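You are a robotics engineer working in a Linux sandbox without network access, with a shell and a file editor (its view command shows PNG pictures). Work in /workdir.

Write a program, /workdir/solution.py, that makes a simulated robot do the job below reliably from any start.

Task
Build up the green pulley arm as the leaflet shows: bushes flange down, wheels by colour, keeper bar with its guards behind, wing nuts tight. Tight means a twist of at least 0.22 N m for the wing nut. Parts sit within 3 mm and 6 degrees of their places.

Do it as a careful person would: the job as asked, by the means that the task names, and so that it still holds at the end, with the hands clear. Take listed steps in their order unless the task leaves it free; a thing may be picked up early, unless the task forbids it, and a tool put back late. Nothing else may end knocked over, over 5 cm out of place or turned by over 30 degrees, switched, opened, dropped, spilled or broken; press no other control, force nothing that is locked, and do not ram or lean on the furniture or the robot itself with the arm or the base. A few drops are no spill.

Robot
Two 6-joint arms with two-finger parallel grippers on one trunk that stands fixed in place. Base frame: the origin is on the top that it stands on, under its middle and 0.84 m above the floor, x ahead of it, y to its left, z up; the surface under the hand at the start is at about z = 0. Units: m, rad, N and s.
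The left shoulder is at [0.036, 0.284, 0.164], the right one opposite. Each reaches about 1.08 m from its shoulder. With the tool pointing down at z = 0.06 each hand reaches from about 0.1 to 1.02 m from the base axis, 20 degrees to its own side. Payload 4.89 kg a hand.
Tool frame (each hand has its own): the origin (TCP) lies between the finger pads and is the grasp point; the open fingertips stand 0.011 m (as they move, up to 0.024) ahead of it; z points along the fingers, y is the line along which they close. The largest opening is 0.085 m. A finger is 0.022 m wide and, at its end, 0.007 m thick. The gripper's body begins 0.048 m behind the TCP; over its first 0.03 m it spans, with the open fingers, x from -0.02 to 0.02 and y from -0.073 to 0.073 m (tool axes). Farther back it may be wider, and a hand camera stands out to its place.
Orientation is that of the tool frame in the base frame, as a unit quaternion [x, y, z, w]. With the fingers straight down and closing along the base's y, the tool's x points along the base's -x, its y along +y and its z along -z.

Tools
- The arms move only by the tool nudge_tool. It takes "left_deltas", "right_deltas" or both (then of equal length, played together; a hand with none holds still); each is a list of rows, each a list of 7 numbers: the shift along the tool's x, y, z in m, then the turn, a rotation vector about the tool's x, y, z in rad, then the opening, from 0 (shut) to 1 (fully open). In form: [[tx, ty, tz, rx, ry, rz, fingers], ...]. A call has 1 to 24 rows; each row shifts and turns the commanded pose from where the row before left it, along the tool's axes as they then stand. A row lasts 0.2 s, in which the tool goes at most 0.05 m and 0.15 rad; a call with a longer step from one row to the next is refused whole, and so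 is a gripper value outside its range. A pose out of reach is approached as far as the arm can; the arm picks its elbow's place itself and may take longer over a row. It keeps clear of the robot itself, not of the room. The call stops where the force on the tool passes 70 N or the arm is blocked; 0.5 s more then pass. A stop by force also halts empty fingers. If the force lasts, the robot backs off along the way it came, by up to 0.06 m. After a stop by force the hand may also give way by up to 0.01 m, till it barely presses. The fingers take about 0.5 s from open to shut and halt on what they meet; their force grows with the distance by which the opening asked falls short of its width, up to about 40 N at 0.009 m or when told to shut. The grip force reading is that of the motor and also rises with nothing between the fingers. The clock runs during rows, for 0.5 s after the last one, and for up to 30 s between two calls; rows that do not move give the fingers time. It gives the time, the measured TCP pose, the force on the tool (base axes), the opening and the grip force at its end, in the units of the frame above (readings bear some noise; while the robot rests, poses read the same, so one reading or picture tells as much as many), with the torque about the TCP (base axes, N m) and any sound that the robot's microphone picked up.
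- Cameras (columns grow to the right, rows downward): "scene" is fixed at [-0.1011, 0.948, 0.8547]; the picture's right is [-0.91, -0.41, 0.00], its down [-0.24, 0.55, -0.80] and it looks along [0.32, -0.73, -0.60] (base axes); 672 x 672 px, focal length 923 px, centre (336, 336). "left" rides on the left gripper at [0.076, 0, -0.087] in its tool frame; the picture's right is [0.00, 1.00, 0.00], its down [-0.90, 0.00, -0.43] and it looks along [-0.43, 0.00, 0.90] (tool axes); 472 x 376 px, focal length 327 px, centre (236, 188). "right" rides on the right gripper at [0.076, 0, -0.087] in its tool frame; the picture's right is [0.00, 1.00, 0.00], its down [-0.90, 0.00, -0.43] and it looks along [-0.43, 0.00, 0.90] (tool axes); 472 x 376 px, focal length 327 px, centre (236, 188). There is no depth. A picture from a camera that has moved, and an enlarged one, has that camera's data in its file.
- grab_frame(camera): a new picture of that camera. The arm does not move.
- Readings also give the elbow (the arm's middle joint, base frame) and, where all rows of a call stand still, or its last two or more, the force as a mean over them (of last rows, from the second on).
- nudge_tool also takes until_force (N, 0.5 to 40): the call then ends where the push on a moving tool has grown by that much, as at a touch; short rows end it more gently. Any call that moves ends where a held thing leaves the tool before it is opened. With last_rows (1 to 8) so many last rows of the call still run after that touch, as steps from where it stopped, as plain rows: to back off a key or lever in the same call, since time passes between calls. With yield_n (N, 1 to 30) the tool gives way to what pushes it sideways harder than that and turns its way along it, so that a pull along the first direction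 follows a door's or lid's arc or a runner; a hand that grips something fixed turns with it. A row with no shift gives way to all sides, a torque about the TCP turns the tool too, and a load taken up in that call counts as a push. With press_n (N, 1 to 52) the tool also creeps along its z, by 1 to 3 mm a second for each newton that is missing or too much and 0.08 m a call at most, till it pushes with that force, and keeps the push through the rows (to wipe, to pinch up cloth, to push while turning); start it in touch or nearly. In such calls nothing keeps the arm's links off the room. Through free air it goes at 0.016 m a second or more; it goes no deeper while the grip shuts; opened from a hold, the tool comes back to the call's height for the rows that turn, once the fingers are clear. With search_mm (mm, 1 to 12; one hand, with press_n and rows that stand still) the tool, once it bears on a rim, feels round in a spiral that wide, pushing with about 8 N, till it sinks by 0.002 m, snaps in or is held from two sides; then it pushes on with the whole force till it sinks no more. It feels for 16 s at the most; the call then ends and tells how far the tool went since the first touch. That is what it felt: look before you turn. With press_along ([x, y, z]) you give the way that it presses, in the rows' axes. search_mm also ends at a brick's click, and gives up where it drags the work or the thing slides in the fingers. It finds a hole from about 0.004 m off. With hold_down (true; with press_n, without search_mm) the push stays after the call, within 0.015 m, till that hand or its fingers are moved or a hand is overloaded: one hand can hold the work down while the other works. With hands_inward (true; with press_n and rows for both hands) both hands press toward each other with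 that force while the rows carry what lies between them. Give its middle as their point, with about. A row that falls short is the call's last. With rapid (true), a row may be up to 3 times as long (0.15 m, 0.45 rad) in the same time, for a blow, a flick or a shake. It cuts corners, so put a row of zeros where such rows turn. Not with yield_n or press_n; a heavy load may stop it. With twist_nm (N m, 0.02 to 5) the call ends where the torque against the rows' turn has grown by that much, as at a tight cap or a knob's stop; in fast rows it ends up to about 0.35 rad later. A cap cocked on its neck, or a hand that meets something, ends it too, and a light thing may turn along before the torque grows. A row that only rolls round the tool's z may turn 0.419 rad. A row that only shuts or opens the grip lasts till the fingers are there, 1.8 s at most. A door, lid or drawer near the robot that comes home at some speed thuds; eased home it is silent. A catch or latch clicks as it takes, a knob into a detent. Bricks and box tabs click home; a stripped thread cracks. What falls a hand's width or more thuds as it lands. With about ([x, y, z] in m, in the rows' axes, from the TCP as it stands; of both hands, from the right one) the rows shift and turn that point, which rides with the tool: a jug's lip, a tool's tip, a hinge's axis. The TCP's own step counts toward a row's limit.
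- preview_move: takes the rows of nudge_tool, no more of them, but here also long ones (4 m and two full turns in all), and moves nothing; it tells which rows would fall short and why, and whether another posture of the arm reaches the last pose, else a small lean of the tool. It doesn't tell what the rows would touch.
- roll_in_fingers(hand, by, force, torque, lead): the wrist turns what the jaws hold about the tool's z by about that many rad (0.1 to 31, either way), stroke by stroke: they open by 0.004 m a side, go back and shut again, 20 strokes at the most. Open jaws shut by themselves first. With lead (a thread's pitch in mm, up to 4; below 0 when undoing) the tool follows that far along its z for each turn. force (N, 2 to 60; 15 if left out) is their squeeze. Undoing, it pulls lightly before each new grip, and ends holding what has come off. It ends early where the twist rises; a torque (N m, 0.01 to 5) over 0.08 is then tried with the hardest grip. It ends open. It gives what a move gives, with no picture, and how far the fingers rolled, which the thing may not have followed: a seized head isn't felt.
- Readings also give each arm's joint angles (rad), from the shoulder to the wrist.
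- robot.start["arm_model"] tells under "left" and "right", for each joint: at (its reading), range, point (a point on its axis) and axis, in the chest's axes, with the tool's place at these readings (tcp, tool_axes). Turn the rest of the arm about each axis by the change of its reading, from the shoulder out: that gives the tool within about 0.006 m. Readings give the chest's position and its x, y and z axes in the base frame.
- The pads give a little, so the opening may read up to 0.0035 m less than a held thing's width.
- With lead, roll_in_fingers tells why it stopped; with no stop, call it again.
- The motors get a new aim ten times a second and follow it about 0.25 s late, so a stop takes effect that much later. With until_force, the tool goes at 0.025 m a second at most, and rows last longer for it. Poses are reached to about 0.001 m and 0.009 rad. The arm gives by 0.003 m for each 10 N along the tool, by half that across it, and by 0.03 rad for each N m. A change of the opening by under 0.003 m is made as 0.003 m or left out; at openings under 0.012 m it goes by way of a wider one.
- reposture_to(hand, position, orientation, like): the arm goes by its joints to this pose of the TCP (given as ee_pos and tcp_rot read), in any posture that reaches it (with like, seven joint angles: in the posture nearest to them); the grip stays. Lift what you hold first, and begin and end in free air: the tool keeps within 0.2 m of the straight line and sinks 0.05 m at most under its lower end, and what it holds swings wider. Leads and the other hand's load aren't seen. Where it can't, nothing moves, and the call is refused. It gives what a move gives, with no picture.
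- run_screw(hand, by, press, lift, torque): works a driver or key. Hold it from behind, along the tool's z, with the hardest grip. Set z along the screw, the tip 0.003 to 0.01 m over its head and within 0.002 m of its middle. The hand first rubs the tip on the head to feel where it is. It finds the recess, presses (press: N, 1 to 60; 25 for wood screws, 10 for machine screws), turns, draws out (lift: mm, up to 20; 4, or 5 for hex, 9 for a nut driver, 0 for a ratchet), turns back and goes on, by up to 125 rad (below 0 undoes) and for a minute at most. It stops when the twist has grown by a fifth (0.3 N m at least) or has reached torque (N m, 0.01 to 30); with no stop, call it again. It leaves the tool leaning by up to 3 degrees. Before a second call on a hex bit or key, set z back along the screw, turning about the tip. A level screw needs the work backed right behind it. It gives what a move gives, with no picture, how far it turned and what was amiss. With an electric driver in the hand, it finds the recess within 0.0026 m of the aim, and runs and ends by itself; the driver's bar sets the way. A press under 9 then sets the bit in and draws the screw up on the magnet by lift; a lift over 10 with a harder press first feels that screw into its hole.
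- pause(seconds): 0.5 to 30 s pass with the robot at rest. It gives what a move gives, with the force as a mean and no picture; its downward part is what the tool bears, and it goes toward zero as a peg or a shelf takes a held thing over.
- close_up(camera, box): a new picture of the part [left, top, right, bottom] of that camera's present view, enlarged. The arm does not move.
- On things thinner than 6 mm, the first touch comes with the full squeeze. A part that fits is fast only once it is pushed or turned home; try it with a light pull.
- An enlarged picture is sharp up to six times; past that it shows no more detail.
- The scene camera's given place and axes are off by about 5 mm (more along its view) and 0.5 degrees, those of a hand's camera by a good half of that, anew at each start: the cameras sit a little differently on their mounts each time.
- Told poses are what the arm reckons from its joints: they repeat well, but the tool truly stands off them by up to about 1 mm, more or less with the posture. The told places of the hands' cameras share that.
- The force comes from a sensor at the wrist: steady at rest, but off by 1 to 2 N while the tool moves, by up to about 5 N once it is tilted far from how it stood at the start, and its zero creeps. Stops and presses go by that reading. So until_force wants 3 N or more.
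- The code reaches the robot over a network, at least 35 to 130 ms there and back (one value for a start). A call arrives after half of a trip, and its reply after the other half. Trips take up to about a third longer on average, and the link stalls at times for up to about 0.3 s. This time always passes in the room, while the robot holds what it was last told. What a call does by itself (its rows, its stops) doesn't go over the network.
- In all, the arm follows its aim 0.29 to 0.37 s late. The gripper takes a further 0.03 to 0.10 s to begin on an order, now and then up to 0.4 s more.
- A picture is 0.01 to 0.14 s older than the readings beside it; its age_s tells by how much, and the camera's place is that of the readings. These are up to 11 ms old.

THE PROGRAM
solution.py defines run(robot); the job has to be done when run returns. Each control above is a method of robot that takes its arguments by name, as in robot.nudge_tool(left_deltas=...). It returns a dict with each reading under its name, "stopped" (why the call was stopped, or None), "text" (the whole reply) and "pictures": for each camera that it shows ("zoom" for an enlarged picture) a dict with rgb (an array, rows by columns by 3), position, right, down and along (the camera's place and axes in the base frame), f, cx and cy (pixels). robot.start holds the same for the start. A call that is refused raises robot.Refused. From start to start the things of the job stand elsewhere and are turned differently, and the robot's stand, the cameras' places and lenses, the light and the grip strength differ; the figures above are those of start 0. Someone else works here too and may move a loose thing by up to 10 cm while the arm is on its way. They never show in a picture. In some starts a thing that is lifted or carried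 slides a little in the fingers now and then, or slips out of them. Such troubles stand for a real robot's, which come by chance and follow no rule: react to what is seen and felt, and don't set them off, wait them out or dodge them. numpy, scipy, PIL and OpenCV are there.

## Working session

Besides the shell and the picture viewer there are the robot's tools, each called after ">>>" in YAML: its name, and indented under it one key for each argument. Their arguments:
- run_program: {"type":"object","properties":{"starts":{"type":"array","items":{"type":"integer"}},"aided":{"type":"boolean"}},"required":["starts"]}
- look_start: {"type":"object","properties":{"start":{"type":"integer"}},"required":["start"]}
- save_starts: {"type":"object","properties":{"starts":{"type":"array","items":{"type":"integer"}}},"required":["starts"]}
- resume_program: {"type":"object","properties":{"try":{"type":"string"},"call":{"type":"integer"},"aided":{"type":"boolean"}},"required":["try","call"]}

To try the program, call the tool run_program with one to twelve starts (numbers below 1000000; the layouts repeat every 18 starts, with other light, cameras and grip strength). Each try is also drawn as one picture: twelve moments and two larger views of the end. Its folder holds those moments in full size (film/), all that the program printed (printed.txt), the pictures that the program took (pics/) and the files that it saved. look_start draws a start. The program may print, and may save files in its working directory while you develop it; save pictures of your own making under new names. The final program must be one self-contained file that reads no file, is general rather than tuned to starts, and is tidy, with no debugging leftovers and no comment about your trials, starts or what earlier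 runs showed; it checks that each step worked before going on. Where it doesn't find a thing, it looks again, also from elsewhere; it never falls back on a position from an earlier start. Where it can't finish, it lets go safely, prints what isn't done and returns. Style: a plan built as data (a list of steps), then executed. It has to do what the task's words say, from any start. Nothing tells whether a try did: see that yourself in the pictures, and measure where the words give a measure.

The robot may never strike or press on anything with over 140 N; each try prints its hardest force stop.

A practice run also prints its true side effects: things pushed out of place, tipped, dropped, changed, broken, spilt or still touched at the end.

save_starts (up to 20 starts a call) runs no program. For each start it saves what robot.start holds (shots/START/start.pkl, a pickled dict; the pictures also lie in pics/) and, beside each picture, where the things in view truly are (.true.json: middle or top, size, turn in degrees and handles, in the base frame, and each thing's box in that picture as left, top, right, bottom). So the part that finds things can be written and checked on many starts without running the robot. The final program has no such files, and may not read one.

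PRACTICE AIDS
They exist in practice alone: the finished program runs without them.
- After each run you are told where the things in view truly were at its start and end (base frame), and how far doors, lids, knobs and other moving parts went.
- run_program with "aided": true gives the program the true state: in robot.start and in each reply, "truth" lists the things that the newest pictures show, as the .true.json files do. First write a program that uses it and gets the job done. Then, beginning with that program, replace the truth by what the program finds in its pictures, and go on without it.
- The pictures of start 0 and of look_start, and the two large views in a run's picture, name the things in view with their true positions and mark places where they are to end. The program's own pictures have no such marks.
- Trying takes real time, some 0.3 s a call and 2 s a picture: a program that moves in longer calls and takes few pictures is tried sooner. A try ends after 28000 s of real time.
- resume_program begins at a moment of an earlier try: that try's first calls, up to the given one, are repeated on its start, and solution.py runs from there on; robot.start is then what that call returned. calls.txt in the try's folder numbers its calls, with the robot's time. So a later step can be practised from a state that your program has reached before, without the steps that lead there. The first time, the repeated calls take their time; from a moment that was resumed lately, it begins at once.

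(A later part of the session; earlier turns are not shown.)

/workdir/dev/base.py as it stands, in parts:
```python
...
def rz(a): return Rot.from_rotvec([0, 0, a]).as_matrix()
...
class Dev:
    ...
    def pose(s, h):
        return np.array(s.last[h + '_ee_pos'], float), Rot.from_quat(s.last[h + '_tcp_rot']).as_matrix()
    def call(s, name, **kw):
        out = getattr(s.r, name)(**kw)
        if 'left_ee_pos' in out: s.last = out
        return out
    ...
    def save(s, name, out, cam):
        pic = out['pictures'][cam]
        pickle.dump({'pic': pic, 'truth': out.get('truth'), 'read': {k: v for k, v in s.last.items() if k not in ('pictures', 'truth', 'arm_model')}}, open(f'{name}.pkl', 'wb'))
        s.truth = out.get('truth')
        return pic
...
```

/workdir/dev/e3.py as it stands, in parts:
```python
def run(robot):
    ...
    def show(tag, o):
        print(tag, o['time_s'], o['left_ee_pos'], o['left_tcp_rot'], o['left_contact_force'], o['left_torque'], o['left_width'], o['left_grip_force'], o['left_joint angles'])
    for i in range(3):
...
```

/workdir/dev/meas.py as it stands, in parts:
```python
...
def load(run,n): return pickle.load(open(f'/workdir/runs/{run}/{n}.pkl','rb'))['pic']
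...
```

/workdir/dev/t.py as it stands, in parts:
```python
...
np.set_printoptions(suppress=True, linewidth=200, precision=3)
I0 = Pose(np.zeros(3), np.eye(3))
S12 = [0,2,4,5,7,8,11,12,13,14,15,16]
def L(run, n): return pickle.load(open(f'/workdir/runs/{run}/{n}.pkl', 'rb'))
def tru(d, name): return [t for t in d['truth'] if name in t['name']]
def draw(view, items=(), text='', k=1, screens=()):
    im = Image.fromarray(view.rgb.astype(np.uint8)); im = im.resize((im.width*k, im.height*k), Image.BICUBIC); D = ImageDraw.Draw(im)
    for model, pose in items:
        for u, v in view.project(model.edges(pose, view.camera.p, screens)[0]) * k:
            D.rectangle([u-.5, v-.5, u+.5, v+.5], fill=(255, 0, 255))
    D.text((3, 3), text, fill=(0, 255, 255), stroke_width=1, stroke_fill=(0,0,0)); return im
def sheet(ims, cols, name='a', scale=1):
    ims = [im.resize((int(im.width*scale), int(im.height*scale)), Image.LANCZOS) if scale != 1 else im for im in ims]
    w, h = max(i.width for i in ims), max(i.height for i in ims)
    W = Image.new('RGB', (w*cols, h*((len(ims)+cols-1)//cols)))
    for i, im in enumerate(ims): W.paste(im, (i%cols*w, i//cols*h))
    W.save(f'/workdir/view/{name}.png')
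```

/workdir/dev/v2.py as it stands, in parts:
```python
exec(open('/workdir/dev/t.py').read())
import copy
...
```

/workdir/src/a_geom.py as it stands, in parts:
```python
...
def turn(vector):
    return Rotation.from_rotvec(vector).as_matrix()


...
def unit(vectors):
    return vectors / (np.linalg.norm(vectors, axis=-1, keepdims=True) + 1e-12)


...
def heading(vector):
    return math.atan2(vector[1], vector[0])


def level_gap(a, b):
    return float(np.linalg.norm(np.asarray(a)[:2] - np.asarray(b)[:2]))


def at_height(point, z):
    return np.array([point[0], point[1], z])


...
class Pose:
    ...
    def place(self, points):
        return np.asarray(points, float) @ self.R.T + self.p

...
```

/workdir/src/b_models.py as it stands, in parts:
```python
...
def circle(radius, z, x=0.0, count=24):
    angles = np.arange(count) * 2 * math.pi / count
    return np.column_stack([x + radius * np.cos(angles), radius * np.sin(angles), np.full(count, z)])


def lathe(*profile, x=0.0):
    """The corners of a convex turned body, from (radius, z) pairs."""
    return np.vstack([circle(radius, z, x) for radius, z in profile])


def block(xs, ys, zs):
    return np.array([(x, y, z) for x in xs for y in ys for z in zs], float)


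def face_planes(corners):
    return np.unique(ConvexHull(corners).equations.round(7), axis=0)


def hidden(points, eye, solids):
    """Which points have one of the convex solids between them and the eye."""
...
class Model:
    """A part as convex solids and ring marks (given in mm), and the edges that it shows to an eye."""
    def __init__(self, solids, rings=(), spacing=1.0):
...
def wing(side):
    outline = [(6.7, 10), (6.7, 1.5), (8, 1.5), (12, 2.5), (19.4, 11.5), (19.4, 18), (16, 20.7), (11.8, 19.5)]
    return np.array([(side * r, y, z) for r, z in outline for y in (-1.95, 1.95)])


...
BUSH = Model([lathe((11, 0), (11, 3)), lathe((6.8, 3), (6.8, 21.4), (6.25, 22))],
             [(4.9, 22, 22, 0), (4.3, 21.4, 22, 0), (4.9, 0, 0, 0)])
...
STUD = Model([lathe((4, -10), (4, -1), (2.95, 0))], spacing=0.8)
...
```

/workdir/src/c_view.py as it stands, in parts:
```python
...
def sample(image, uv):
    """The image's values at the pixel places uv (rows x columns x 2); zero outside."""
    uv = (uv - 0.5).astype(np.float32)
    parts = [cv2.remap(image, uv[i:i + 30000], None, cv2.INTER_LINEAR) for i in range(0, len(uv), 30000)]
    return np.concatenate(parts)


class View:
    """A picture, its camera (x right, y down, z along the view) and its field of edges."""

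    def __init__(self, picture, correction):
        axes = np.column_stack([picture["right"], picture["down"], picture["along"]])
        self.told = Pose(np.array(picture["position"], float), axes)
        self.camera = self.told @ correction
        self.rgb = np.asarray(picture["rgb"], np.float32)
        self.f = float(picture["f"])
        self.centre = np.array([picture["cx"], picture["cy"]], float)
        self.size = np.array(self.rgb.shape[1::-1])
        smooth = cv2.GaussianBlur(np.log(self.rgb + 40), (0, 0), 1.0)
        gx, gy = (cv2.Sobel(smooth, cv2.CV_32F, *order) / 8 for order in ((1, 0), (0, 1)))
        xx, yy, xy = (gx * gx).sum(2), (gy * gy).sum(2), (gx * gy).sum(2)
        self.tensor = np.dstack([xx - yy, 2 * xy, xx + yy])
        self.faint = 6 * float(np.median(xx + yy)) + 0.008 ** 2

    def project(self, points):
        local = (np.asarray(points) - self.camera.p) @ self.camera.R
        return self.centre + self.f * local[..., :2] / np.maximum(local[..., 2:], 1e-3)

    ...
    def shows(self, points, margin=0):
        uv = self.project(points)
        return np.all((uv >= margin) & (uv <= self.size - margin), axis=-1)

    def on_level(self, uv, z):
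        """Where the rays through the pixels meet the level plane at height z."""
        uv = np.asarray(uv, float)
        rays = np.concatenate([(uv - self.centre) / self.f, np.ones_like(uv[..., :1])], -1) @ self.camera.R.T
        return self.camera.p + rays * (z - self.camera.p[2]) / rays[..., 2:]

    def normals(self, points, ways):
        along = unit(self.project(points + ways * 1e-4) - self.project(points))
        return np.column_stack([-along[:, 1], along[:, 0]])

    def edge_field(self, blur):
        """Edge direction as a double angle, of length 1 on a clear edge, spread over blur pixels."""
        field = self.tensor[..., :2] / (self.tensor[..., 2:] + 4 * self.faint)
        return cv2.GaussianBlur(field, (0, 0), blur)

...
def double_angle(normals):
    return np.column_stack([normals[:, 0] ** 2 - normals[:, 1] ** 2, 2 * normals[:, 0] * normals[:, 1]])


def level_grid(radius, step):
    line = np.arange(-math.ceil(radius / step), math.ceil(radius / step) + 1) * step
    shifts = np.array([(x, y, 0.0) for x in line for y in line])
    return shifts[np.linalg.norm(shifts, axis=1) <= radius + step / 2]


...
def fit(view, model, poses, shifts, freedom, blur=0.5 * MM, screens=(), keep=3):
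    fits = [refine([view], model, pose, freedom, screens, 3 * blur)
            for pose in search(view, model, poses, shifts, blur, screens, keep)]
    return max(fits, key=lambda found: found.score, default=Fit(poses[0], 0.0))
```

```bash
cd /workdir; python3 dev/v2.py >/dev/null; python3 - <<'E'
import re
s=open('src/b_models.py').read()
a=s.index('BUSH = '); b=s.index('BAR = ')
s=s[:a]+'''BUSH = Model([lathe((10.5, 0), (11, 0.5), (11, 2.5), (10.5, 3)), lathe((6.8, 3), (6.8, 21.4), (6.25, 22))],
             [(4.9, 22, 22, 0), (4.35, 21.4, 22, 0), (4.9, 0, 0, 0)])
WHEEL = Model([lathe((28, 0.5), (28, 1.3)), lathe((28, 14.6), (27.8, 16))],
              [(r, z, 16, 0) for r, z in ((22.4, 16), (21, 14.1), (13.45, 14.1), (12, 16), (8.1, 16), (7.1, 15))],
              spacing=2.5)
NUT = Model([lathe((8.1, 0), (8.45, 0.8), (8.45, 9.2), (8.1, 10)), wing(1), wing(-1)],
            [(4.9, 10, 10, 0), (4.3, 9.4, 10, 0), (4.9, 0, 0, 0)])
'''+s[b:]
open('src/b_models.py','w').write(s)
s=open('src/c_view.py').read()
s=s.replace('''    def __init__(self, picture, correction):
''','''    def __init__(self, picture, lens):
''').replace('''        self.camera = self.told @ correction
''','''        self.told_f = float(picture["f"])
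        self.correct(lens)
''').replace('''        self.f = float(picture["f"])
''','').replace('''    def project(self, points):''','''    def correct(self, lens):
        """lens: the camera's shift (3) and turn (3) on its mount, and the share by which its focal length is off."""
        self.camera = self.told @ Pose(lens[:3], turn(lens[3:6]))
        self.f = self.told_f * (1 + lens[6])

    def project(self, points):''')
open('src/c_view.py','w').write(s)
s=open('dev/t.py').read()
s=s.replace("I0 = Pose(np.zeros(3), np.eye(3))","I0 = np.zeros(7)\nCAL = pickle.load(open('/workdir/dev/cal.pkl','rb'))")
open('dev/t.py','w').write(s)
E
cat > dev/v1.py <<'E'
exec(open('/workdir/dev/t.py').read())
ims=[]
for s in S12:
    r=f'012_start{s}'; out=f'{s:2d}'
    for n,model,name,dz in (('cal0',WHEEL,'blue',.008),('bush',BUSH,'bush',.011),('nut1',NUT,'wing',.011),('stud0',STUD,'green pul',0),('stud3',STUD,'green pul',0)):
        d=L(r,n); v=View(d['pic'],CAL[s])
        c=min([np.array(t['centre']) for t in tru(d,name)],key=lambda c:np.linalg.norm(v.project(c)-v.size/2))-dz*UP
        if n=='stud0': c=at_height(c+[0,.0875,0],.062)
        if n=='stud3': c=at_height(c+[0,-.1525,0],.062)
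        f=fit(v,model,[Pose(c,rz(0))],level_grid(.015,.0008),[.01,.01,.004 if dz else 0,0,0,.2*(model is NUT)])
        out+=f' | {n} {f.score:.2f} {((f.pose.p-c)*1000).round(1)}'
        if s in(0,13) and n in('bush','nut1','stud0'): ims.append(draw(v,[(model,f.pose)],n,3).crop((400,200,1000,950)))
    print(out)
sheet(ims,3)
E
python3 dev/v1.py
```

```text
 0 | cal0 0.87 [ 0.5 -0.2 -1.6] | bush 0.91 [ 0.5  0.  -1.1] | nut1 0.78 [ 0.8 -0.1 -2.3] | stud0 0.83 [-0.6  0.1  0. ] | stud3 0.86 [-0.2 -0.2  0. ]
 2 | cal0 0.88 [ 0.9 -0.4 -0.1] | bush 0.88 [ 0.5 -0.5  0.1] | nut1 0.70 [ 1.1 -0.4 -1.1] | stud0 0.84 [0.1 0.1 0. ] | stud3 0.80 [ 0.2 -0.   0. ]
 4 | cal0 0.86 [ 0.4 -0.4 -1. ] | bush 0.89 [ 0.4 -0.7 -0.7] | nut1 0.73 [ 0.5 -0.7 -1.9] | stud0 0.84 [-0.4 -1.1  0. ] | stud3 0.86 [-0.6 -1.   0. ]
 5 | cal0 0.86 [-0.5  0.5 -0.3] | bush 0.90 [-0.2  0.8 -0.1] | nut1 0.75 [-0.   0.7 -1.6] | stud0 0.79 [-0.6  0.   0. ] | stud3 0.86 [-0.8 -0.1  0. ]
 7 | cal0 0.86 [ 1.5 -0.7  0.1] | bush 0.87 [ 1.1 -0.7  0.5] | nut1 0.75 [ 1.  -1.   0.6] | stud0 0.79 [ 0.6 -1.2  0. ] | stud3 0.85 [ 0.5 -1.6  0. ]
 8 | cal0 0.87 [ 0.1 -0.   0.2] | bush 0.92 [-0.  -0.2  0.6] | nut1 0.81 [ 0.2 -0.1 -0.2] | stud0 0.89 [-0.5 -0.5  0. ] | stud3 0.85 [-0.5 -1.   0. ]
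11 | cal0 0.79 [ 1.1 -0.5 -0.8] | bush 0.83 [ 0.8 -0.5 -0.4] | nut1 0.72 [ 1.1 -0.6 -1.4] | stud0 0.85 [ 0.1 -1.4  0. ] | stud3 0.82 [ 0.3 -1.2  0. ]
12 | cal0 0.88 [-0.1  0.5 -1.4] | bush 0.87 [-0.2  0.9 -1. ] | nut1 0.78 [ 0.1  0.5 -2.1] | stud0 0.88 [-0.8 -0.   0. ] | stud3 0.86 [-0.7 -0.   0. ]
13 | cal0 0.88 [ 0.3 -0.4 -0.4] | bush 0.89 [ 0.2 -0.5 -0.3] | nut1 0.73 [ 0.6 -0.3 -1.6] | stud0 0.82 [-0.2  0.4  0. ] | stud3 0.77 [-0.4  0.4  0. ]
14 | cal0 0.87 [ 0.4  0.9 -0.2] | bush 0.89 [0.3 1.  0.2] | nut1 0.77 [ 0.9  1.  -1.5] | stud0 0.84 [-0.  0.  0.] | stud3 0.87 [0.4 0.3 0. ]
15 | cal0 0.92 [ 0.2  0.1 -0.5] | bush 0.90 [ 0.2 -0.1 -0.1] | nut1 0.76 [ 0.4  0.  -1.1] | stud0 0.83 [-0.1  0.3  0. ] | stud3 0.87 [-0.   0.4  0. ]
16 | cal0 0.76 [-0.4  0.1 -1. ] | bush 0.84 [-0.6  0.2 -0.4] | nut1 0.77 [-0.2  0.2 -1.6] | stud0 0.86 [-0.6  0.9  0. ] | stud3 0.85 [-0.9  0.7  0. ]
```

View /workdir/view/a.png

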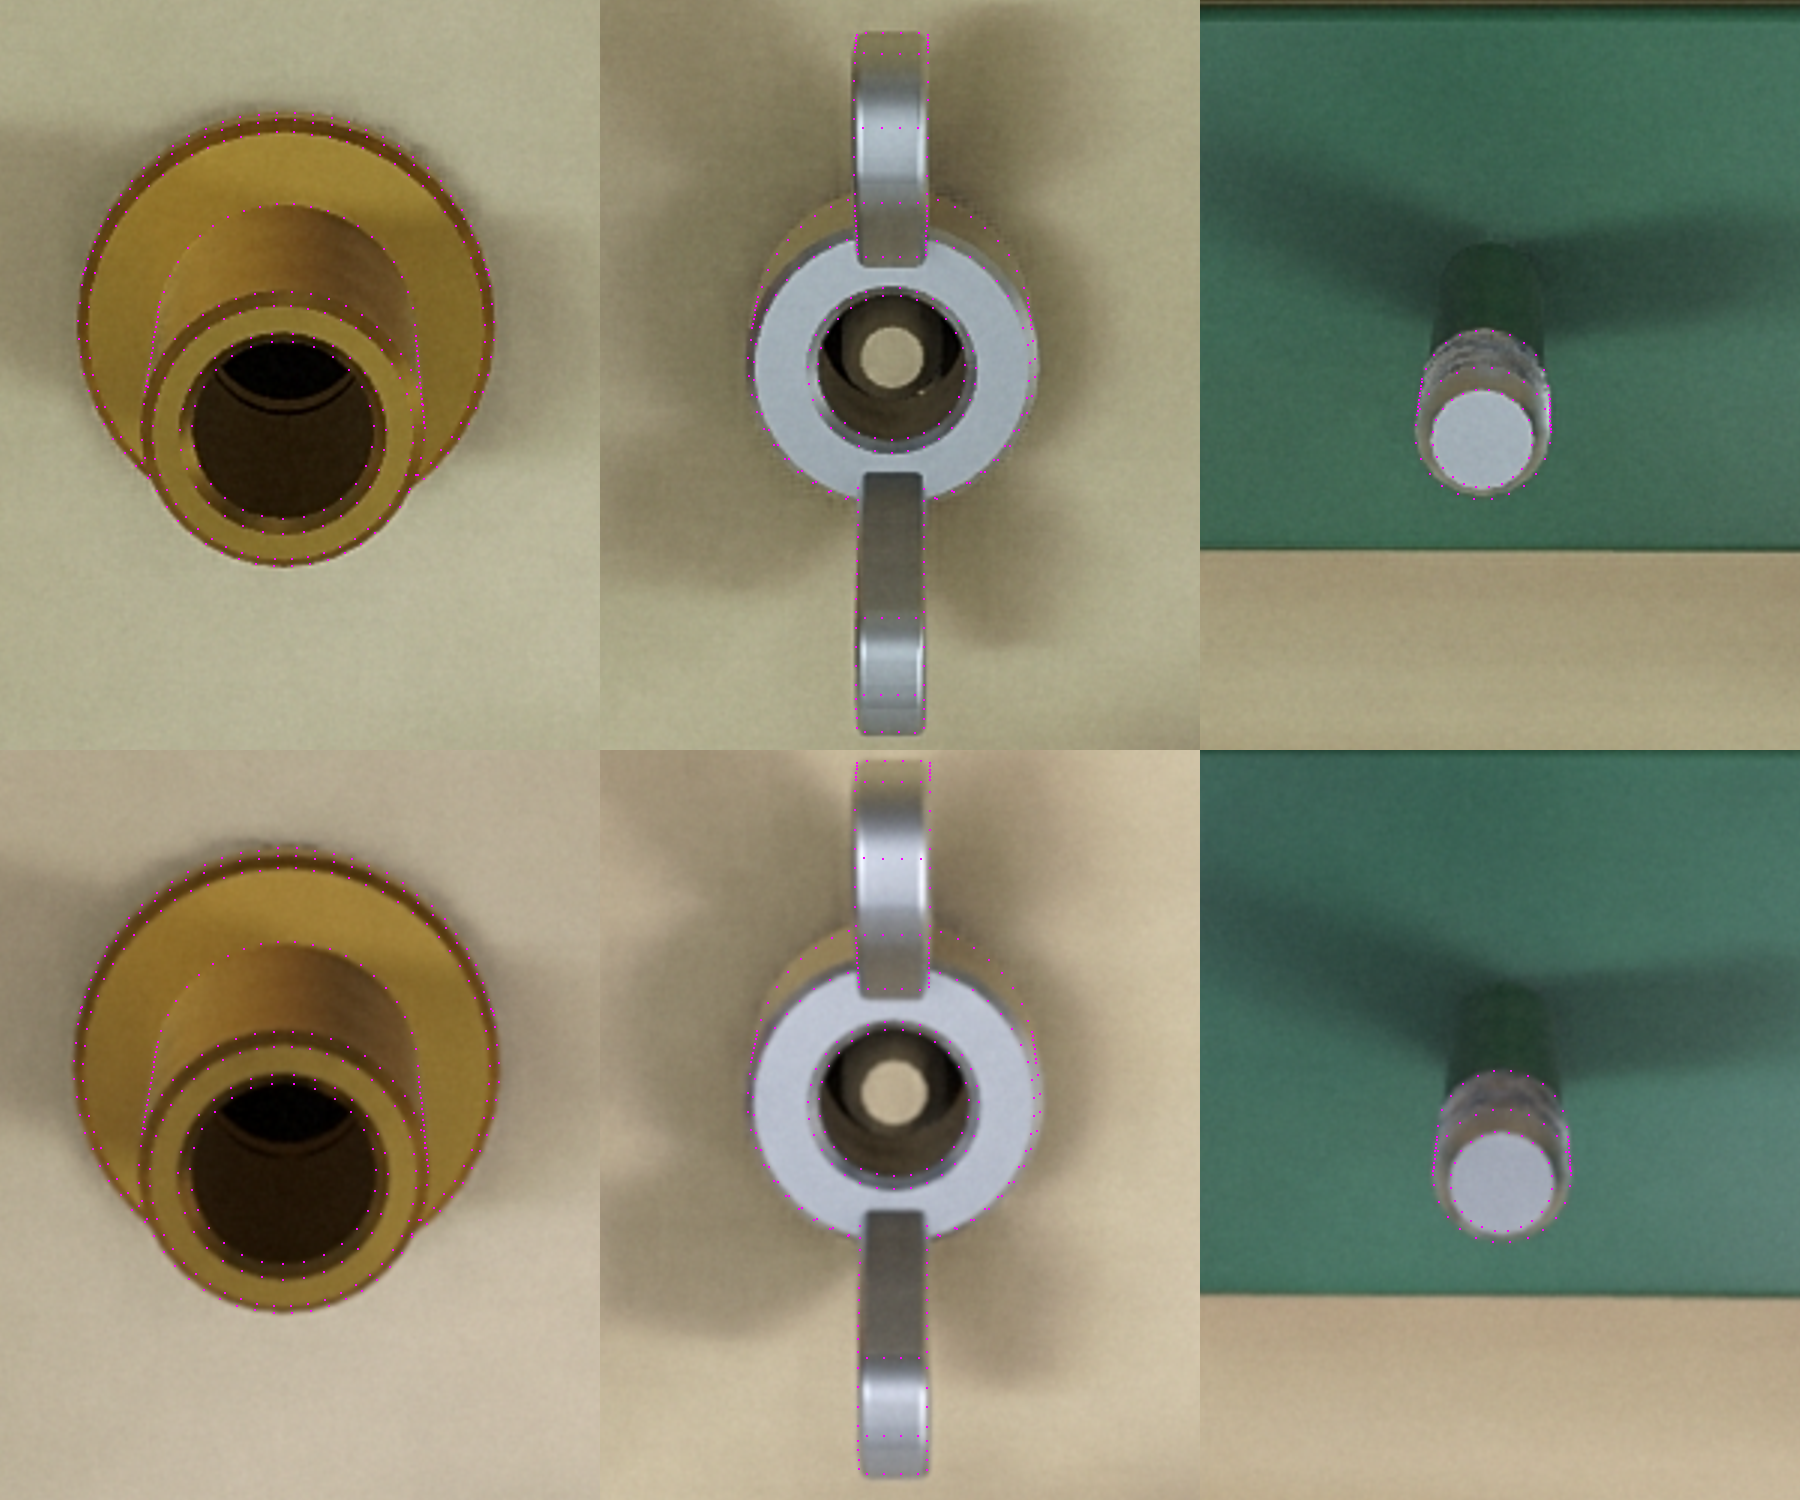

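>>> save_starts:
  starts: [19,20,22,25,26,27,30,32,37,38,40,43,44,45,48,50,18,21,23,24]

```text
shots/19: start.pkl, pics/000_scene.true.json, pics/000_right.true.json, pics/000_left.true.json
shots/20: start.pkl, pics/000_scene.true.json, pics/000_right.true.json, pics/000_left.true.json
shots/22: start.pkl, pics/000_scene.true.json, pics/000_right.true.json, pics/000_left.true.json
shots/25: start.pkl, pics/000_scene.true.json, pics/000_right.true.json, pics/000_left.true.json
shots/26: start.pkl, pics/000_scene.true.json, pics/000_right.true.json, pics/000_left.true.json
shots/27: start.pkl, pics/000_scene.true.json, pics/000_right.true.json, pics/000_left.true.json
shots/30: start.pkl, pics/000_scene.true.json, pics/000_right.true.json, pics/000_left.true.json
shots/32: start.pkl, pics/000_scene.true.json, pics/000_right.true.json, pics/000_left.true.json
shots/37: start.pkl, pics/000_scene.true.json, pics/000_right.true.json, pics/000_left.true.json
shots/38: start.pkl, pics/000_scene.true.json, pics/000_right.true.json, pics/000_left.true.json
shots/40: start.pkl, pics/000_scene.true.json, pics/000_right.true.json, pics/000_left.true.json
shots/43: start.pkl, pics/000_scene.true.json, pics/000_right.true.json, pics/000_left.true.json
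shots/44: start.pkl, pics/000_scene.true.json, pics/000_right.true.json, pics/000_left.true.json
shots/45: start.pkl, pics/000_scene.true.json, pics/000_right.true.json, pics/000_left.true.json
shots/48: start.pkl, pics/000_scene.true.json, pics/000_right.true.json, pics/000_left.true.json
shots/50: start.pkl, pics/000_scene.true.json, pics/000_right.true.json, pics/000_left.true.json
shots/18: start.pkl, pics/000_scene.true.json, pics/000_right.true.json, pics/000_left.true.json
shots/21: start.pkl, pics/000_scene.true.json, pics/000_right.true.json, pics/000_left.true.json
shots/23: start.pkl, pics/000_scene.true.json, pics/000_right.true.json, pics/000_left.true.json
shots/24: start.pkl, pics/000_scene.true.json, pics/000_right.true.json, pics/000_left.true.json
```

```bash
cd /workdir; python3 - <<'E'
import json,glob,pickle,numpy as np
from PIL import Image, ImageDraw
def T(s):
    out={}
    for f in glob.glob(f'shots/{s}/pics/*.true.json'):
        j=json.load(open(f)); j=j if isinstance(j,list) else j.get('things',j)
        for t in j:
            if 'centre' in t: out[(t['name'],tuple(t['centre']))]=t
    return list(out.values())
for b in (1,2,4,7,8,9,12,14):
    print(b,[[(t['centre'],t['yaw']) for t in T(s) if 'wing' in t['name'] and t['tilt']>20] for s in (b,b+18,b+36)])
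ss=[s for s in range(60) if glob.glob(f'shots/{s}/start.pkl')]
W=Image.new('RGB',(236*8,188*5))
for i,s in enumerate(ss):
    im=Image.fromarray(pickle.load(open(f'shots/{s}/start.pkl','rb'))['pictures']['left']['rgb']).resize((236,188)); ImageDraw.Draw(im).text((3,3),str(s),fill=(255,0,255)); W.paste(im,(i%8*236,i//8*188))
W.save('view/a.png')
E
```

```text
1 [[([0.334, -0.136, 0.013], 148.0)], [([0.334, -0.136, 0.013], 148.0)], [([0.334, -0.136, 0.013], 148.0)]]
2 [[([0.346, -0.197, 0.013], 29.0)], [([0.346, -0.197, 0.013], 29.0)], [([0.346, -0.197, 0.013], 29.0)]]
4 [[([0.331, -0.167, 0.012], 126.0)], [([0.331, -0.167, 0.012], 126.0)], [([0.331, -0.167, 0.012], 126.0)]]
7 [[([0.349, -0.186, 0.012], 85.0)], [([0.349, -0.186, 0.012], 85.0)], [([0.349, -0.186, 0.012], 85.0)]]
8 [[([0.31, -0.235, 0.013], -126.0)], [([0.31, -0.235, 0.013], -126.0)], [([0.31, -0.235, 0.013], -126.0)]]
9 [[([0.354, -0.142, 0.013], -159.0)], [([0.354, -0.142, 0.013], -159.0)], [([0.354, -0.142, 0.013], -159.0)]]
12 [[([0.361, -0.213, 0.013], 174.0)], [([0.361, -0.213, 0.013], 174.0)], [([0.361, -0.213, 0.013], 174.0)]]
14 [[([0.369, -0.124, 0.012], 19.0)], [([0.369, -0.124, 0.012], 19.0)], [([0.369, -0.124, 0.012], 19.0)]]
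```

View /workdir/view/a.png

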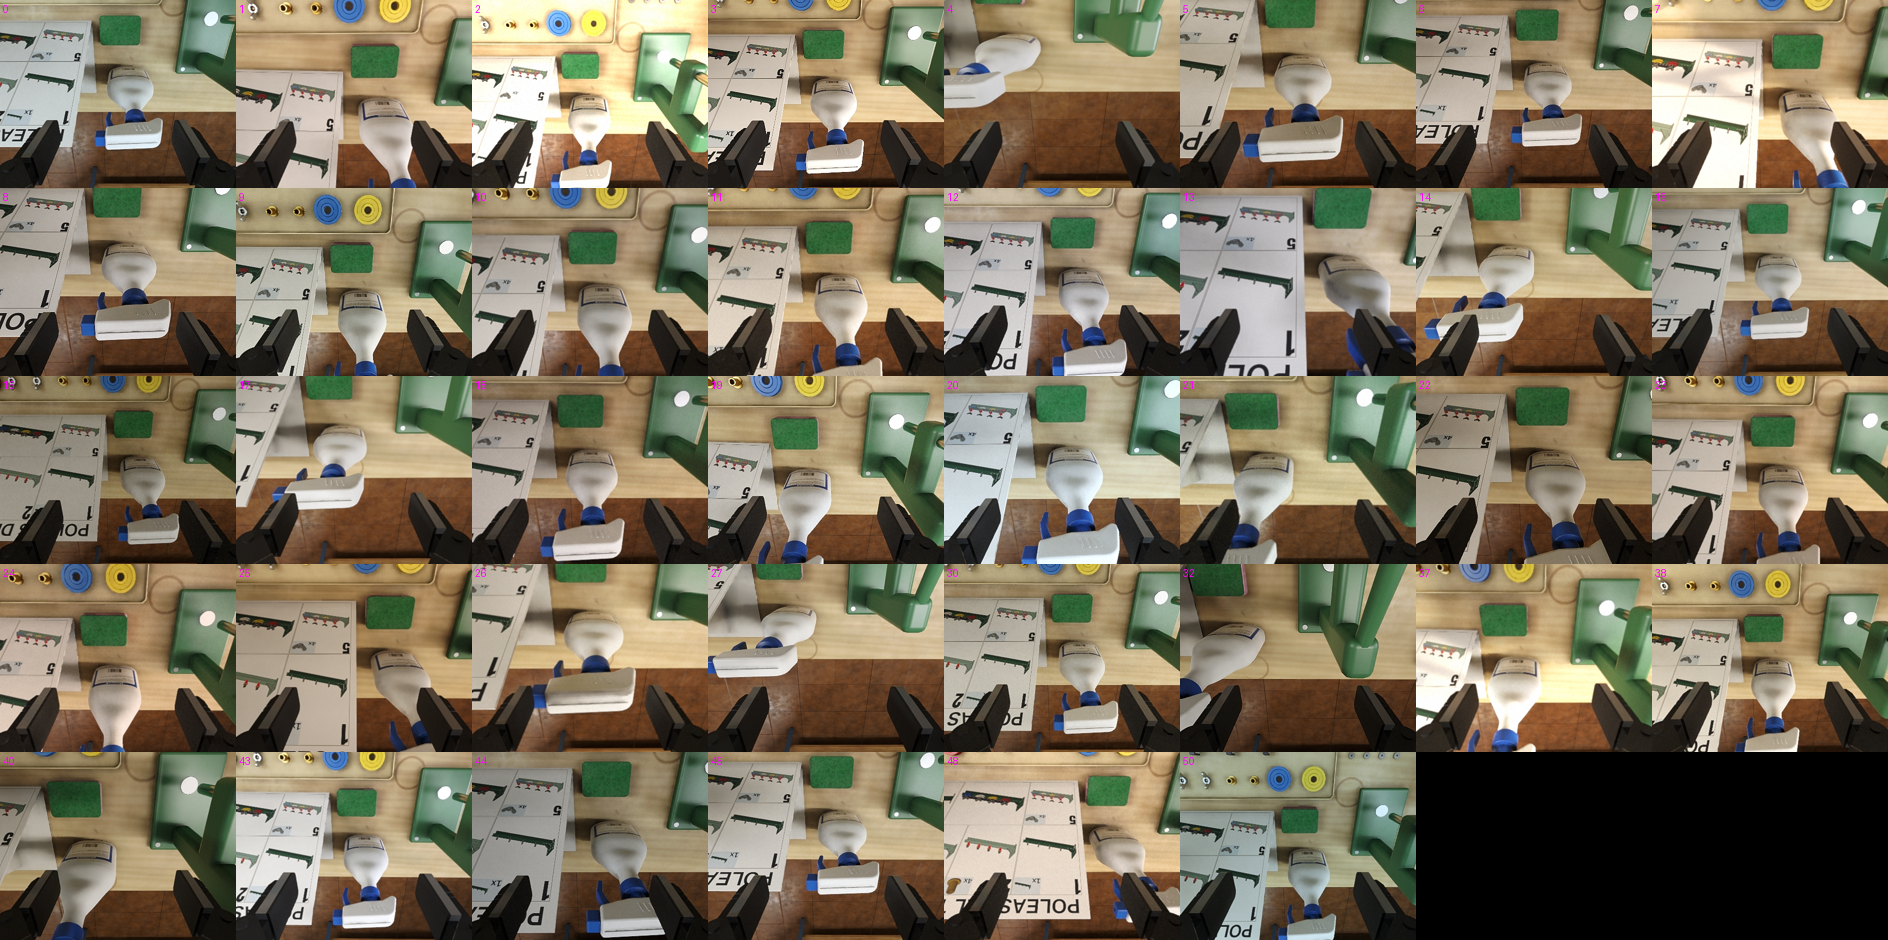

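```bash
cd /workdir; cat > dev/v3.py <<'E'
exec(open('/workdir/dev/t.py').read())
def chroma(rgb):
    l=np.log(rgb+12); return np.stack([l[...,0]-l[...,1], l[...,2]-(l[...,0]+l[...,1])/2, l.mean(-1)],-1)
for s in S12:
    d=L(f'012_start{s}','survey'); v=View(d['pic'],I0); out=f'{s:2d} '
    def col(P): return np.median(chroma(sample(v.rgb,v.project(P)[None])[0]),0).round(2)
    c=np.array(tru(d,'keeper')[0]['centre']); out+=' bg'+str(col(c+np.array([[.04,y,-.014] for y in np.linspace(-.25,.25,50)])))
    out+=' bar'+str(col(c+np.array([[-.011,y,.011] for y in np.linspace(-.1,.1,50)])))
    c=np.array(tru(d,'green pul')[0]['centre']); out+=' arm'+str(col(c+np.array([[.008,y,-.019] for y in np.linspace(-.1,.1,50)])))
    for n in ('red','yellow','blue','white'):
        c=np.array(tru(d,n+' pul')[0]['centre']); out+=' '+n[0]+str(col(c+circle(.017,.008)))
    c=np.array(tru(d,'bush')[0]['centre']); out+=' bush'+str(col(c+circle(.006,.0)))
    c=np.array(tru(d,'wing')[0]['centre']); out+=' nut'+str(col(c+circle(.006,.0)))
    print(out.replace('  ',' ').replace('0.','.'))
E
python3 dev/v3.py
```

```text
 0 bg[ .02 -.18 5.18] bar[-.05 .07 4.42] arm[-.45 .04 4.53] r[ .75 -.32 4.72] y[ .02 -.4  5.26] b[-.32 .49 5.02] w[-.05 .04 5.39] bush[ .11 -.65 4.6 ] nut[-.04 .02 5.28]
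 2 bg[ .  -.2  5.52] bar[ .04 -.02 4.84] arm[-.38 -.06 4.92] r[ .78 -.39 5.07] y[ .  -.25 5.5 ] b[-.18 .24 5.43] w[.  .  5.59] bush[ .2 -.79 4.94] nut[ .01 -.04 5.56]
 4 bg[ .08 -.26 5.24] bar[ .02 -.07 4.55] arm[-.38 -.1  4.64] r[ .69 -.42 4.85] y[ .08 -.57 5.21] b[-.25 .39 5.04] w[ .01 -.03 5.45] bush[ .16 -.77 4.67] nut[ .03 -.09 5.21]
 5 bg[ .09 -.29 5.18] bar[ .04 -.06 4.44] arm[-.39 -.1  4.52] r[ .88 -.48 4.65] y[ .07 -.42 5.27] b[-.22 .36 5.02] w[ .02 -.05 5.39] bush[ .19 -.72 4.42] nut[ .03 -.08 5.23]
 7 bg[ .09 -.28 5.43] bar[ .07 -.09 4.62] arm[-.36 -.09 4.63] r[ .95 -.53 4.93] y[ .08 -.48 5.39] b[-.24 .41 5.13] w[ .  -.  5.58] bush[ .22 -.89 4.8 ] nut[ .07 -.14 5.25]
 8 bg[ .08 -.24 5.14] bar[.02 .01 4.36] arm[-.42 -.03 4.47] r[ .69 -.32 4.74] y[ .08 -.47 5.2 ] b[-.26 .44 4.95] w[ .01 -.01 5.36] bush[ .38 -.94 4.09] nut[ .05 -.13 4.89]
11 bg[ .12 -.32 5.18] bar[ .05 -.04 4.37] arm[-.36 -.07 4.48] r[ 1.05 -.54 4.59] y[ .11 -.58 5.25] b[-.37 .55 4.88] w[ .04 -.08 5.42] bush[ .27 -.86 4.35] nut[ .06 -.14 5.05]
12 bg[ .07 -.17 5.14] bar[-.02 .1  4.49] arm[-.38 .07 4.59] r[ .78 -.3  4.63] y[ .09 -.64 5.09] b[-.53 .72 4.73] w[.  .01 5.32] bush[ .13 -.5  4.97] nut[ .03 -.05 5.03]
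13 bg[ .06 -.15 5.34] bar[-.03 .12 4.53] arm[-.48 .09 4.62] r[ .69 -.22 4.93] y[ .06 -.31 5.41] b[-.25 .45 5.14] w[-.  .04 5.53] bush[ .14 -.6  4.89] nut[.  .02 5.23]
14 bg[ .08 -.24 5.33] bar[ .04 -.06 4.63] arm[-.41 -.09 4.67] r[ .84 -.46 4.84] y[ .06 -.44 5.31] b[-.21 .33 5.17] w[ .01 -.02 5.55] bush[ .13 -.61 4.95] nut[ .06 -.15 5.02]
15 bg[ .06 -.18 5.29] bar[-.05 .09 4.54] arm[-.49 .06 4.67] r[ .59 -.22 4.94] y[ .06 -.34 5.39] b[-.28 .41 5.14] w[ .  -.01 5.44] bush[ .16 -.73 4.74] nut[-.01 -.01 5.38]
16 bg[ .1 -.35 4.88] bar[ .03 -.08 4.07] arm[-.36 -.12 4.14] r[ .94 -.54 4.31] y[ .11 -.69 4.92] b[-.37 .52 4.61] w[ .02 -.08 5.1 ] bush[ .21 -.77 4.55] nut[ .1 -.3  4.63]
```

```bash
cd /workdir; cat > src/d_find.py <<'E'

# ---------------------------------------------------------------- where parts may be, in a wide picture

def tints(rgb):
    """Redness, blueness and brightness, each as a logarithm."""
    logs = np.log(rgb + 12)
    return logs[..., 0] - logs[..., 1], logs[..., 2] - logs[..., :2].mean(-1), logs.mean(-1)


class TopView:
    """A wide picture redrawn as seen from straight above, on the level plane at height z."""

    CELL = 1.5 * MM

    def __init__(self, view, z, screens):
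        self.view = view
        middle = view.on_level(view.size * [0.5, 0.4], z)
        xs, ys = np.mgrid[-0.28:0.28:self.CELL, -0.45:0.45:self.CELL]
        self.points = middle + np.dstack([xs, ys, np.zeros_like(xs)])
        self.uv = view.project(self.points)
        covered = hidden(self.points.reshape(-1, 3), view.camera.p, screens).reshape(xs.shape)
        self.valid = view.shows(self.points, 2) & ~covered
        self.red, self.blue, self.bright = tints(sample(view.rgb, self.uv))

    def blur(self, image, size):
        return cv2.GaussianBlur(np.asarray(image * self.valid, np.float32), (0, 0), size / self.CELL)

    def contrast(self, image):
        """How the image differs from the surface round about."""
        filled = np.where(self.valid, image, np.median(image[self.valid]))
        coded = np.clip((filled - np.median(filled)) * 100 + 128, 0, 255).astype(np.uint8)
        return (coded.astype(np.float32) - cv2.medianBlur(coded, 61)) / 100

    def peaks(self, image, apart, count):
        image = np.where(self.valid, image, -1).astype(np.float32)
        window = np.ones((2 * round(apart / self.CELL) + 1,) * 2, np.uint8)
        rows, columns = np.nonzero((image == cv2.dilate(image, window)) & (image > 0.2 * image.max()))
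        order = np.argsort(-image[rows, columns])[:count]
        return list(self.points[rows[order], columns[order]])

    def strips(self, mask, length):
        """The middles and headings of the patches of the mask that are about that long."""
        mask = cv2.morphologyEx((mask & self.valid).astype(np.uint8), cv2.MORPH_OPEN, np.ones((5, 5), np.uint8))
        count, labels = cv2.connectedComponents(mask)
        found = []
        for label in range(1, count):
            points = self.points[labels == label]
            if len(points) > 500:
                way = np.linalg.svd(points - points.mean(0), full_matrices=False)[2][0]
                along = (points - points.mean(0)) @ way
                if 0.6 * length < np.ptp(along) < 1.4 * length:
                    found.append((points.mean(0) + way * (along.min() + along.max()) / 2, heading(way)))
        return found

    def small_things(self, tinted, count):
        """Spots with that tint and with edges running in all directions."""
        tensor = sample(self.view.tensor, self.uv)
        tensor = tensor / (tensor[..., 2:] + 4 * self.view.faint)
        a, b, total = (self.blur(tensor[..., k], 7 * MM) for k in range(3))
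        tinted = np.clip(tinted, 0, 1)
        spot = np.maximum(self.blur(tinted, 6 * MM) - self.blur(tinted, 20 * MM), 0)
        return self.peaks((total - np.hypot(a, b)) * spot, 15 * MM, count)

    def bushes(self):
        return self.small_things((-self.contrast(self.blue) - 0.1) / 0.3 * (self.contrast(self.red) > -0.05), 12)

    def nuts(self):
        return self.small_things(self.contrast(self.blue) / 0.15 * (np.abs(self.red - 0.02) < 0.15), 24)

    def wheels(self):
        ring = np.vstack([circle(radius * MM, 0, count=32) for radius in (7.5, 12.7, 21.7, 28, 28)])
        tensor = sample(self.view.edge_field(0.6), self.uv)
        middle = self.view.on_level(self.view.size * [0.5, 0.4], 0)
        directions = double_angle(self.view.normals(middle + ring, np.cross(UP, unit(ring))))
        kernels = np.zeros((2, 41, 41), np.float32)
        rows, columns = (ring[:, :2] / self.CELL + 20).round().astype(int).T
        for k in range(2):
            np.add.at(kernels[k], (rows, columns), directions[:, k])
        return self.peaks(sum(cv2.filter2D(tensor[..., k], -1, kernels[k]) for k in range(2)), 25 * MM, 8)

E
cat > dev/v4.py <<'E'
exec(open('/workdir/dev/t.py').read())
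def tip(w): return float(np.interp(w, [0, .012, .017, .025, .039, .056, .064, .085], [.0241, .0245, .0244, .024, .0227, .0198, .0179, .0113]))
def screens(rd):
    T=Pose(np.array(rd['left_ee_pos']),Rotation.from_quat(rd['left_tcp_rot']).as_matrix()); w=rd['left_width']
    return [face_planes(T.place(block((-.012,.012),(s*w/2,s*(w/2+.03)),(-.05,tip(w)+.001)))) for s in (1,-1)]
ims=[]
for s in S12:
    d=L(f'012_start{s}','survey'); v=View(d['pic'],I0); t0=time.time()
    T=TopView(v,.018,screens(d['read'])); out=f'{s:2d}'
    im=draw(v,k=1); D=ImageDraw.Draw(im)
    for name,c,col in (('bush',T.bushes(),'red'),('wing',T.nuts(),'cyan'),('pulley wheel',T.wheels(),'white')):
        out+=f' {name} {len(c)} '+str([(int(np.argmin([level_gap(p,t['centre']) for p in c])),round(1000*min(level_gap(p,t['centre']) for p in c))) for t in tru(d,name)])
        for i,p in enumerate(c): D.text(tuple(v.project(p)),str(i),fill=col,stroke_width=1,stroke_fill='black')
    for name,model,mask,ln,z,off in (('green pul',ARM,T.red<-.2,.365,0,-32.5),('keeper',BAR,(T.contrast(T.bright)<-.35)&(abs(T.red)<.17)&(abs(T.blue)<.25),.276,.021,0)):
        fs=[]
        for c,h in T.strips(mask,ln):
            fs.append(fit(v,model,[Pose(at_height(c,z)-rz(h+a+b)@[off*MM,0,0],rz(h+a+b)) for a in (0,np.pi) for b in np.arange(-4,5)*.015],level_grid(.03,.002),[.01,.01,.002,0,0,.05],blur=.0015))
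        f=max(fs,key=lambda f:f.score); c=f.pose.place([off*MM,11*MM*(off==0),0])
        out+=f' {name} {[round(f.score,2) for f in fs]} {((c-tru(d,name)[0]["centre"])[:2]*1000).round(0)} {math.degrees(heading(f.pose.R[:,0])):.1f}'
    print(out.replace(', ',','),round(time.time()-t0,1)); ims.append(im)
sheet(ims[:4],2)
E
python3 dev/v4.py
```

```text
 0 bush 11 [(3,8),(2,8),(1,4),(0,3)] wing 22 [(4,2),(2,1),(1,2),(0,3)] pulley wheel 8 [(1,1),(2,1),(3,1),(0,3)] green pul [0.83] [ 0. -1.] -90.0 keeper [0.54] [ 0. 11.] -90.0 0.5
 2 bush 12 [(3,7),(2,8),(1,4),(0,3)] wing 24 [(12,3),(8,1),(2,2),(0,7)] pulley wheel 8 [(0,2),(2,1),(3,1),(1,2)] green pul [0.81] [-0.  1.] -90.0 keeper [0.71] [-1. -0.] -90.1 0.4
 4 bush 12 [(3,10),(1,8),(2,6),(0,5)] wing 21 [(4,4),(1,3),(0,2),(7,6)] pulley wheel 8 [(1,2),(2,1),(3,3),(0,5)] green pul [0.82] [ 0. -3.] -89.8 keeper [0.77] [ 0. -3.] -89.9 0.4
 5 bush 12 [(3,6),(2,6),(1,4),(0,4)] wing 24 [(4,4),(2,4),(1,1),(0,1)] pulley wheel 8 [(1,2),(2,1),(3,2),(0,2)] green pul [0.83] [-1. -1.] -89.9 keeper [0.76] [-1. -1.] -89.9 0.5
 7 bush 11 [(3,4),(2,3),(0,2),(1,1)] wing 19 [(16,2),(18,3),(4,5),(0,3)] pulley wheel 8 [(2,3),(1,4),(5,5),(0,3)] green pul [0.76] [ 1. -1.] -90.1 keeper [0.8] [ 1. -1.] -90.0 0.4
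 8 bush 12 [(3,5),(1,6),(0,4),(2,3)] wing 24 [(6,3),(0,3),(1,3),(2,8)] pulley wheel 8 [(1,5),(2,1),(3,6),(0,3)] green pul [0.82] [ 0. -3.] -90.1 keeper [0.78] [ 1. -3.] -89.9 0.4
11 bush 9 [(3,2),(2,3),(0,4),(1,3)] wing 24 [(2,6),(6,5),(1,4),(0,5)] pulley wheel 8 [(1,3),(2,3),(3,3),(0,2)] green pul [0.79] [0. 1.] -89.8 keeper [0.78] [0. 2.] -89.7 0.4
12 bush 10 [(3,8),(1,7),(0,6),(2,6)] wing 24 [(5,6),(1,4),(3,5),(0,3)] pulley wheel 8 [(1,5),(3,3),(2,3),(0,5)] green pul [0.84] [-3. -1.] -90.1 keeper [0.54] [-3. 11.] -90.0 0.4
13 bush 9 [(0,6),(1,6),(3,4),(2,3)] wing 22 [(5,4),(3,2),(1,3),(0,1)] pulley wheel 8 [(3,3),(2,2),(0,3),(1,2)] green pul [0.69] [-3. -1.] -90.1 keeper [0.77] [-2. -1.] -90.1 0.4
14 bush 11 [(3,7),(2,6),(1,4),(0,2)] wing 20 [(9,1),(4,2),(0,4),(2,7)] pulley wheel 8 [(1,3),(2,6),(3,5),(0,4)] green pul [0.83] [4. 1.] -90.0 keeper [0.77] [3. 1.] -90.0 0.5
15 bush 12 [(1,6),(2,6),(0,6),(3,3)] wing 23 [(6,4),(3,2),(2,0),(0,2)] pulley wheel 8 [(2,1),(1,2),(3,1),(0,3)] green pul [0.74] [-1. -1.] -89.7 keeper [0.77] [-1. -1.] -89.7 0.5
16 bush 10 [(3,3),(2,3),(0,4),(1,5)] wing 22 [(7,6),(4,5),(0,8),(1,7)] pulley wheel 8 [(2,6),(1,9),(3,5),(0,8)] green pul [0.81] [4. 6.] -90.0 keeper [0.79] [4. 5.] -90.1 0.5
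```

```bash
cd /workdir; ls runs/012_start0/pics | head -12; cat runs/012_start0/pics/*zoom.json | head -c 600; echo; head -c 700 runs/012_start0/calls.txt; echo; cat runs/0{05,06,07,08,09,10,11}*/printed.txt | grep -o "j6 [-0-9.]* .*" | cut -d' ' -f3- | sed 's/[0-9.]\+/N/g' | sort | uniq -c | sort -rn | head; df -h /workdir | tail -1; du -sh runs; grep -h "creep\|turn " runs/011_start1/printed.txt | cut -c1-200 | head -24
```

```text
000_left.json
000_left.png
000_right.json
000_right.png
000_scene.json
000_scene.png
006_left.json
006_left.png
007_zoom.json
007_zoom.png
008_zoom.json
008_zoom.png
{"position": [0.3041, 0.0202, 0.5504], "right": [-0.0001, 1.0, -0.0035], "down": [0.974, 0.0008, 0.2266], "along": [0.2266, -0.0034, -0.974], "f": 876.8, "cx": 632.9, "cy": 504.2, "age_s": 0.099}{"position": [0.3041, 0.0203, 0.5504], "right": [0.0, 1.0, -0.0036], "down": [0.974, 0.0008, 0.2266], "along": [0.2266, -0.0035, -0.974], "f": 876.8, "cx": 632.9, "cy": 209.5, "age_s": 0.12}{"position": [0.3041, 0.0203, 0.5504], "right": [0.0, 1.0, -0.0037], "down": [0.974, 0.0008, 0.2266], "along": [0.2266, -0.0036, -0.974], "f": 876.8, "cx": 236.0, "cy": 504.2, "age_s": 0.12}{"position": [0.3041, 0.0
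1 1.4 s nudge_tool
2 3.5 s nudge_tool
3 4.7 s nudge_tool
4 7.0 s nudge_tool
5 7.1 s grab_frame
6 7.2 s close_up
7 7.3 s close_up
8 7.5 s close_up
9 7.6 s close_up
10 7.7 s close_up
11 7.8 s close_up
12 10.2 s nudge_tool
13 10.3 s grab_frame
14 10.4 s close_up
15 13.1 s nudge_tool
16 13.2 s close_up
17 16.6 s nudge_tool
18 16.7 s close_up
19 22.3 s nudge_tool
20 22.4 s close_up
21 25.8 s nudge_tool
22 25.9 s close_up
23 26.1 s close_up
24 26.2 s close_up
25 28.0 s nudge_tool
26 28.1 s close_up
27 29.9 s nudge_tool
28 30.0 s close_up
29 32.4 s nudge_tool
30 32.5 s close_up
31 34.4 s nudge_tool
32 34.5 s close_up
33 34.6 s close_up
34 36.0 s nudge_tool
35 36.1 s close_up
36 37.3 s nudge_tool
37
    403  
     14 stopped in row N (left hand): the force on the tool changed by as much 
      7 stopped in row N (left hand): the force on the tool changed by as muc 
      5 stopped in row N (left hand): the held thing left the tool; the comman 
      2 stopped in row N (left hand): the torque grew by the amount asked; th 
/dev/vda        252G  2.0G   80G   3% /
415M	runs
turn 0 t 305.9 p [231.2  63.1  81.4] e [-0.8  0.2 -0.6] [ 0.003 -0.006  0.004] F [-1.7, 1.3, 0.3] T [0.08, 0.02, 0.02] w 0.0168 40.6 j6 -2.534  
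turn 1 t 314.9 p [230.8  63.1  81.2] e [-1.2  0.2 -0.9] [ 0.006 -0.004  0.002] F [-2.8, 2.4, 0.3] T [0.1, -0.1, 0.02] w 0.0168 40.6 j6 -2.529  
turn 2 t 323.3 p [231.6  63.   81.7] e [-0.4  0.1 -0.4] [ 0.004 -0.004 -0.777] F [0.0, -1.3, 0.6] T [0.26, -0.02, -0.14] w 0.0157 40.7 j6 -1.754 stopped in row 14 (left hand): the torque grew by the a
creep 0 t 325.0 p [231.6  63.   81.7] e [-0.4  0.1 -0.4] [ 0.004 -0.002 -0.736] F [0.5, -0.7, 0.7] T [0.09, 0.06, 0.12] w 0.0157 41.1 j6 -1.796  
creep 1 t 326.5 p [231.6  63.   81.7] e [-0.4  0.1 -0.4] [ 0.002 -0.002 -0.688] F [-0.2, -0.9, 0.8] T [0.19, -0.07, 0.11] w 0.0157 41.0 j6 -1.843  
creep 2 t 328.0 p [231.6  63.   81.7] e [-0.4  0.1 -0.4] [ 0.004 -0.002 -0.637] F [0.9, -1.3, 0.5] T [0.06, 0.02, 0.13] w 0.0157 40.6 j6 -1.894  
creep 3 t 329.7 p [231.7  63.   81.6] e [-0.3  0.1 -0.4] [ 0.004 -0.002 -0.587] F [0.5, -0.4, 0.9] T [0.08, 0.05, 0.2] w 0.0161 40.6 j6 -1.944  
creep 4 t 331.2 p [231.7  63.   81.6] e [-0.3  0.1 -0.4] [ 0.004 -0.002 -0.538] F [0.3, -0.5, 1.1] T [0.02, 0.06, 0.21] w 0.0161 41.3 j6 -1.993  
creep 5 t 332.7 p [231.7  63.   81.6] e [-0.3  0.1 -0.4] [ 0.004 -0.002 -0.491] F [-0.7, -0.6, 1.5] T [0.03, -0.01, 0.22] w 0.0161 40.7 j6 -2.04  
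creep 6 t 334.4 p [231.7  63.   81.6] e [-0.3  0.1 -0.4] [ 0.004 -0.002 -0.443] F [0.2, -2.4, 0.3] T [0.23, -0.13, 0.15] w 0.0161 40.6 j6 -2.087  
creep 7 t 335.9 p [231.6  62.9  81.6] e [-0.4  0.  -0.4] [ 0.004 -0.002 -0.389] F [-0.4, 0.2, 0.9] T [-0.12, 0.08, 0.31] w 0.0161 40.4 j6 -2.142  
creep 8 t 337.4 p [231.6  62.9  81.6] e [-0.4  0.  -0.4] [ 0.004 -0.002 -0.344] F [0.1, -1.3, 0.5] T [0.06, -0.06, 0.22] w 0.0161 40.7 j6 -2.185  
creep 9 t 339.1 p [231.5  62.9  81.6] e [-0.5  0.  -0.4] [ 0.002 -0.002 -0.294] F [-0.9, -1.8, 1.2] T [0.19, -0.22, 0.28] w 0.0161 40.6 j6 -2.236  
creep 10 t 340.6 p [231.5  62.9  81.6] e [-0.5  0.  -0.4] [ 0.002 -0.002 -0.246] F [0.4, -0.3, 1.8] T [-0.1, 0.18, 0.46] w 0.0161 41.0 j6 -2.283  
creep 11 t 342.1 p [231.5  62.9  81.6] e [-0.5  0.  -0.4] [-0.    -0.002 -0.194] F [0.2, -0.1, 1.8] T [0.09, 0.0, 0.49] w 0.0161 40.8 j6 -2.335  
creep 12 t 343.8 p [231.4  62.9  81.6] e [-0.6  0.  -0.4] [ 0.     0.    -0.146] F [0.0, -0.2, 1.5] T [0.1, 0.1, 0.6] w 0.0164 40.5 j6 -2.384  
creep 13 t 345.3 p [231.4  63.   81.6] e [-0.6  0.1 -0.4] [-0.002  0.    -0.102] F [-0.4, -1.1, 0.2] T [-0.07, 0.01, 0.45] w 0.0164 40.6 j6 -2.429  
creep 14 t 346.9 p [231.4  63.   81.6] e [-0.6  0.1 -0.4] [-0.002  0.    -0.05 ] F [0.0, -0.5, 1.0] T [0.24, -0.05, 0.64] w 0.0164 40.6 j6 -2.48  
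creep 15 t 348.5 p [231.5  63.   81.6] e [-0.5  0.1 -0.4] [-0.002 -0.002 -0.004] F [0.7, -1.0, 1.9] T [0.15, 0.24, 0.72] w 0.0164 40.5 j6 -2.527  
```

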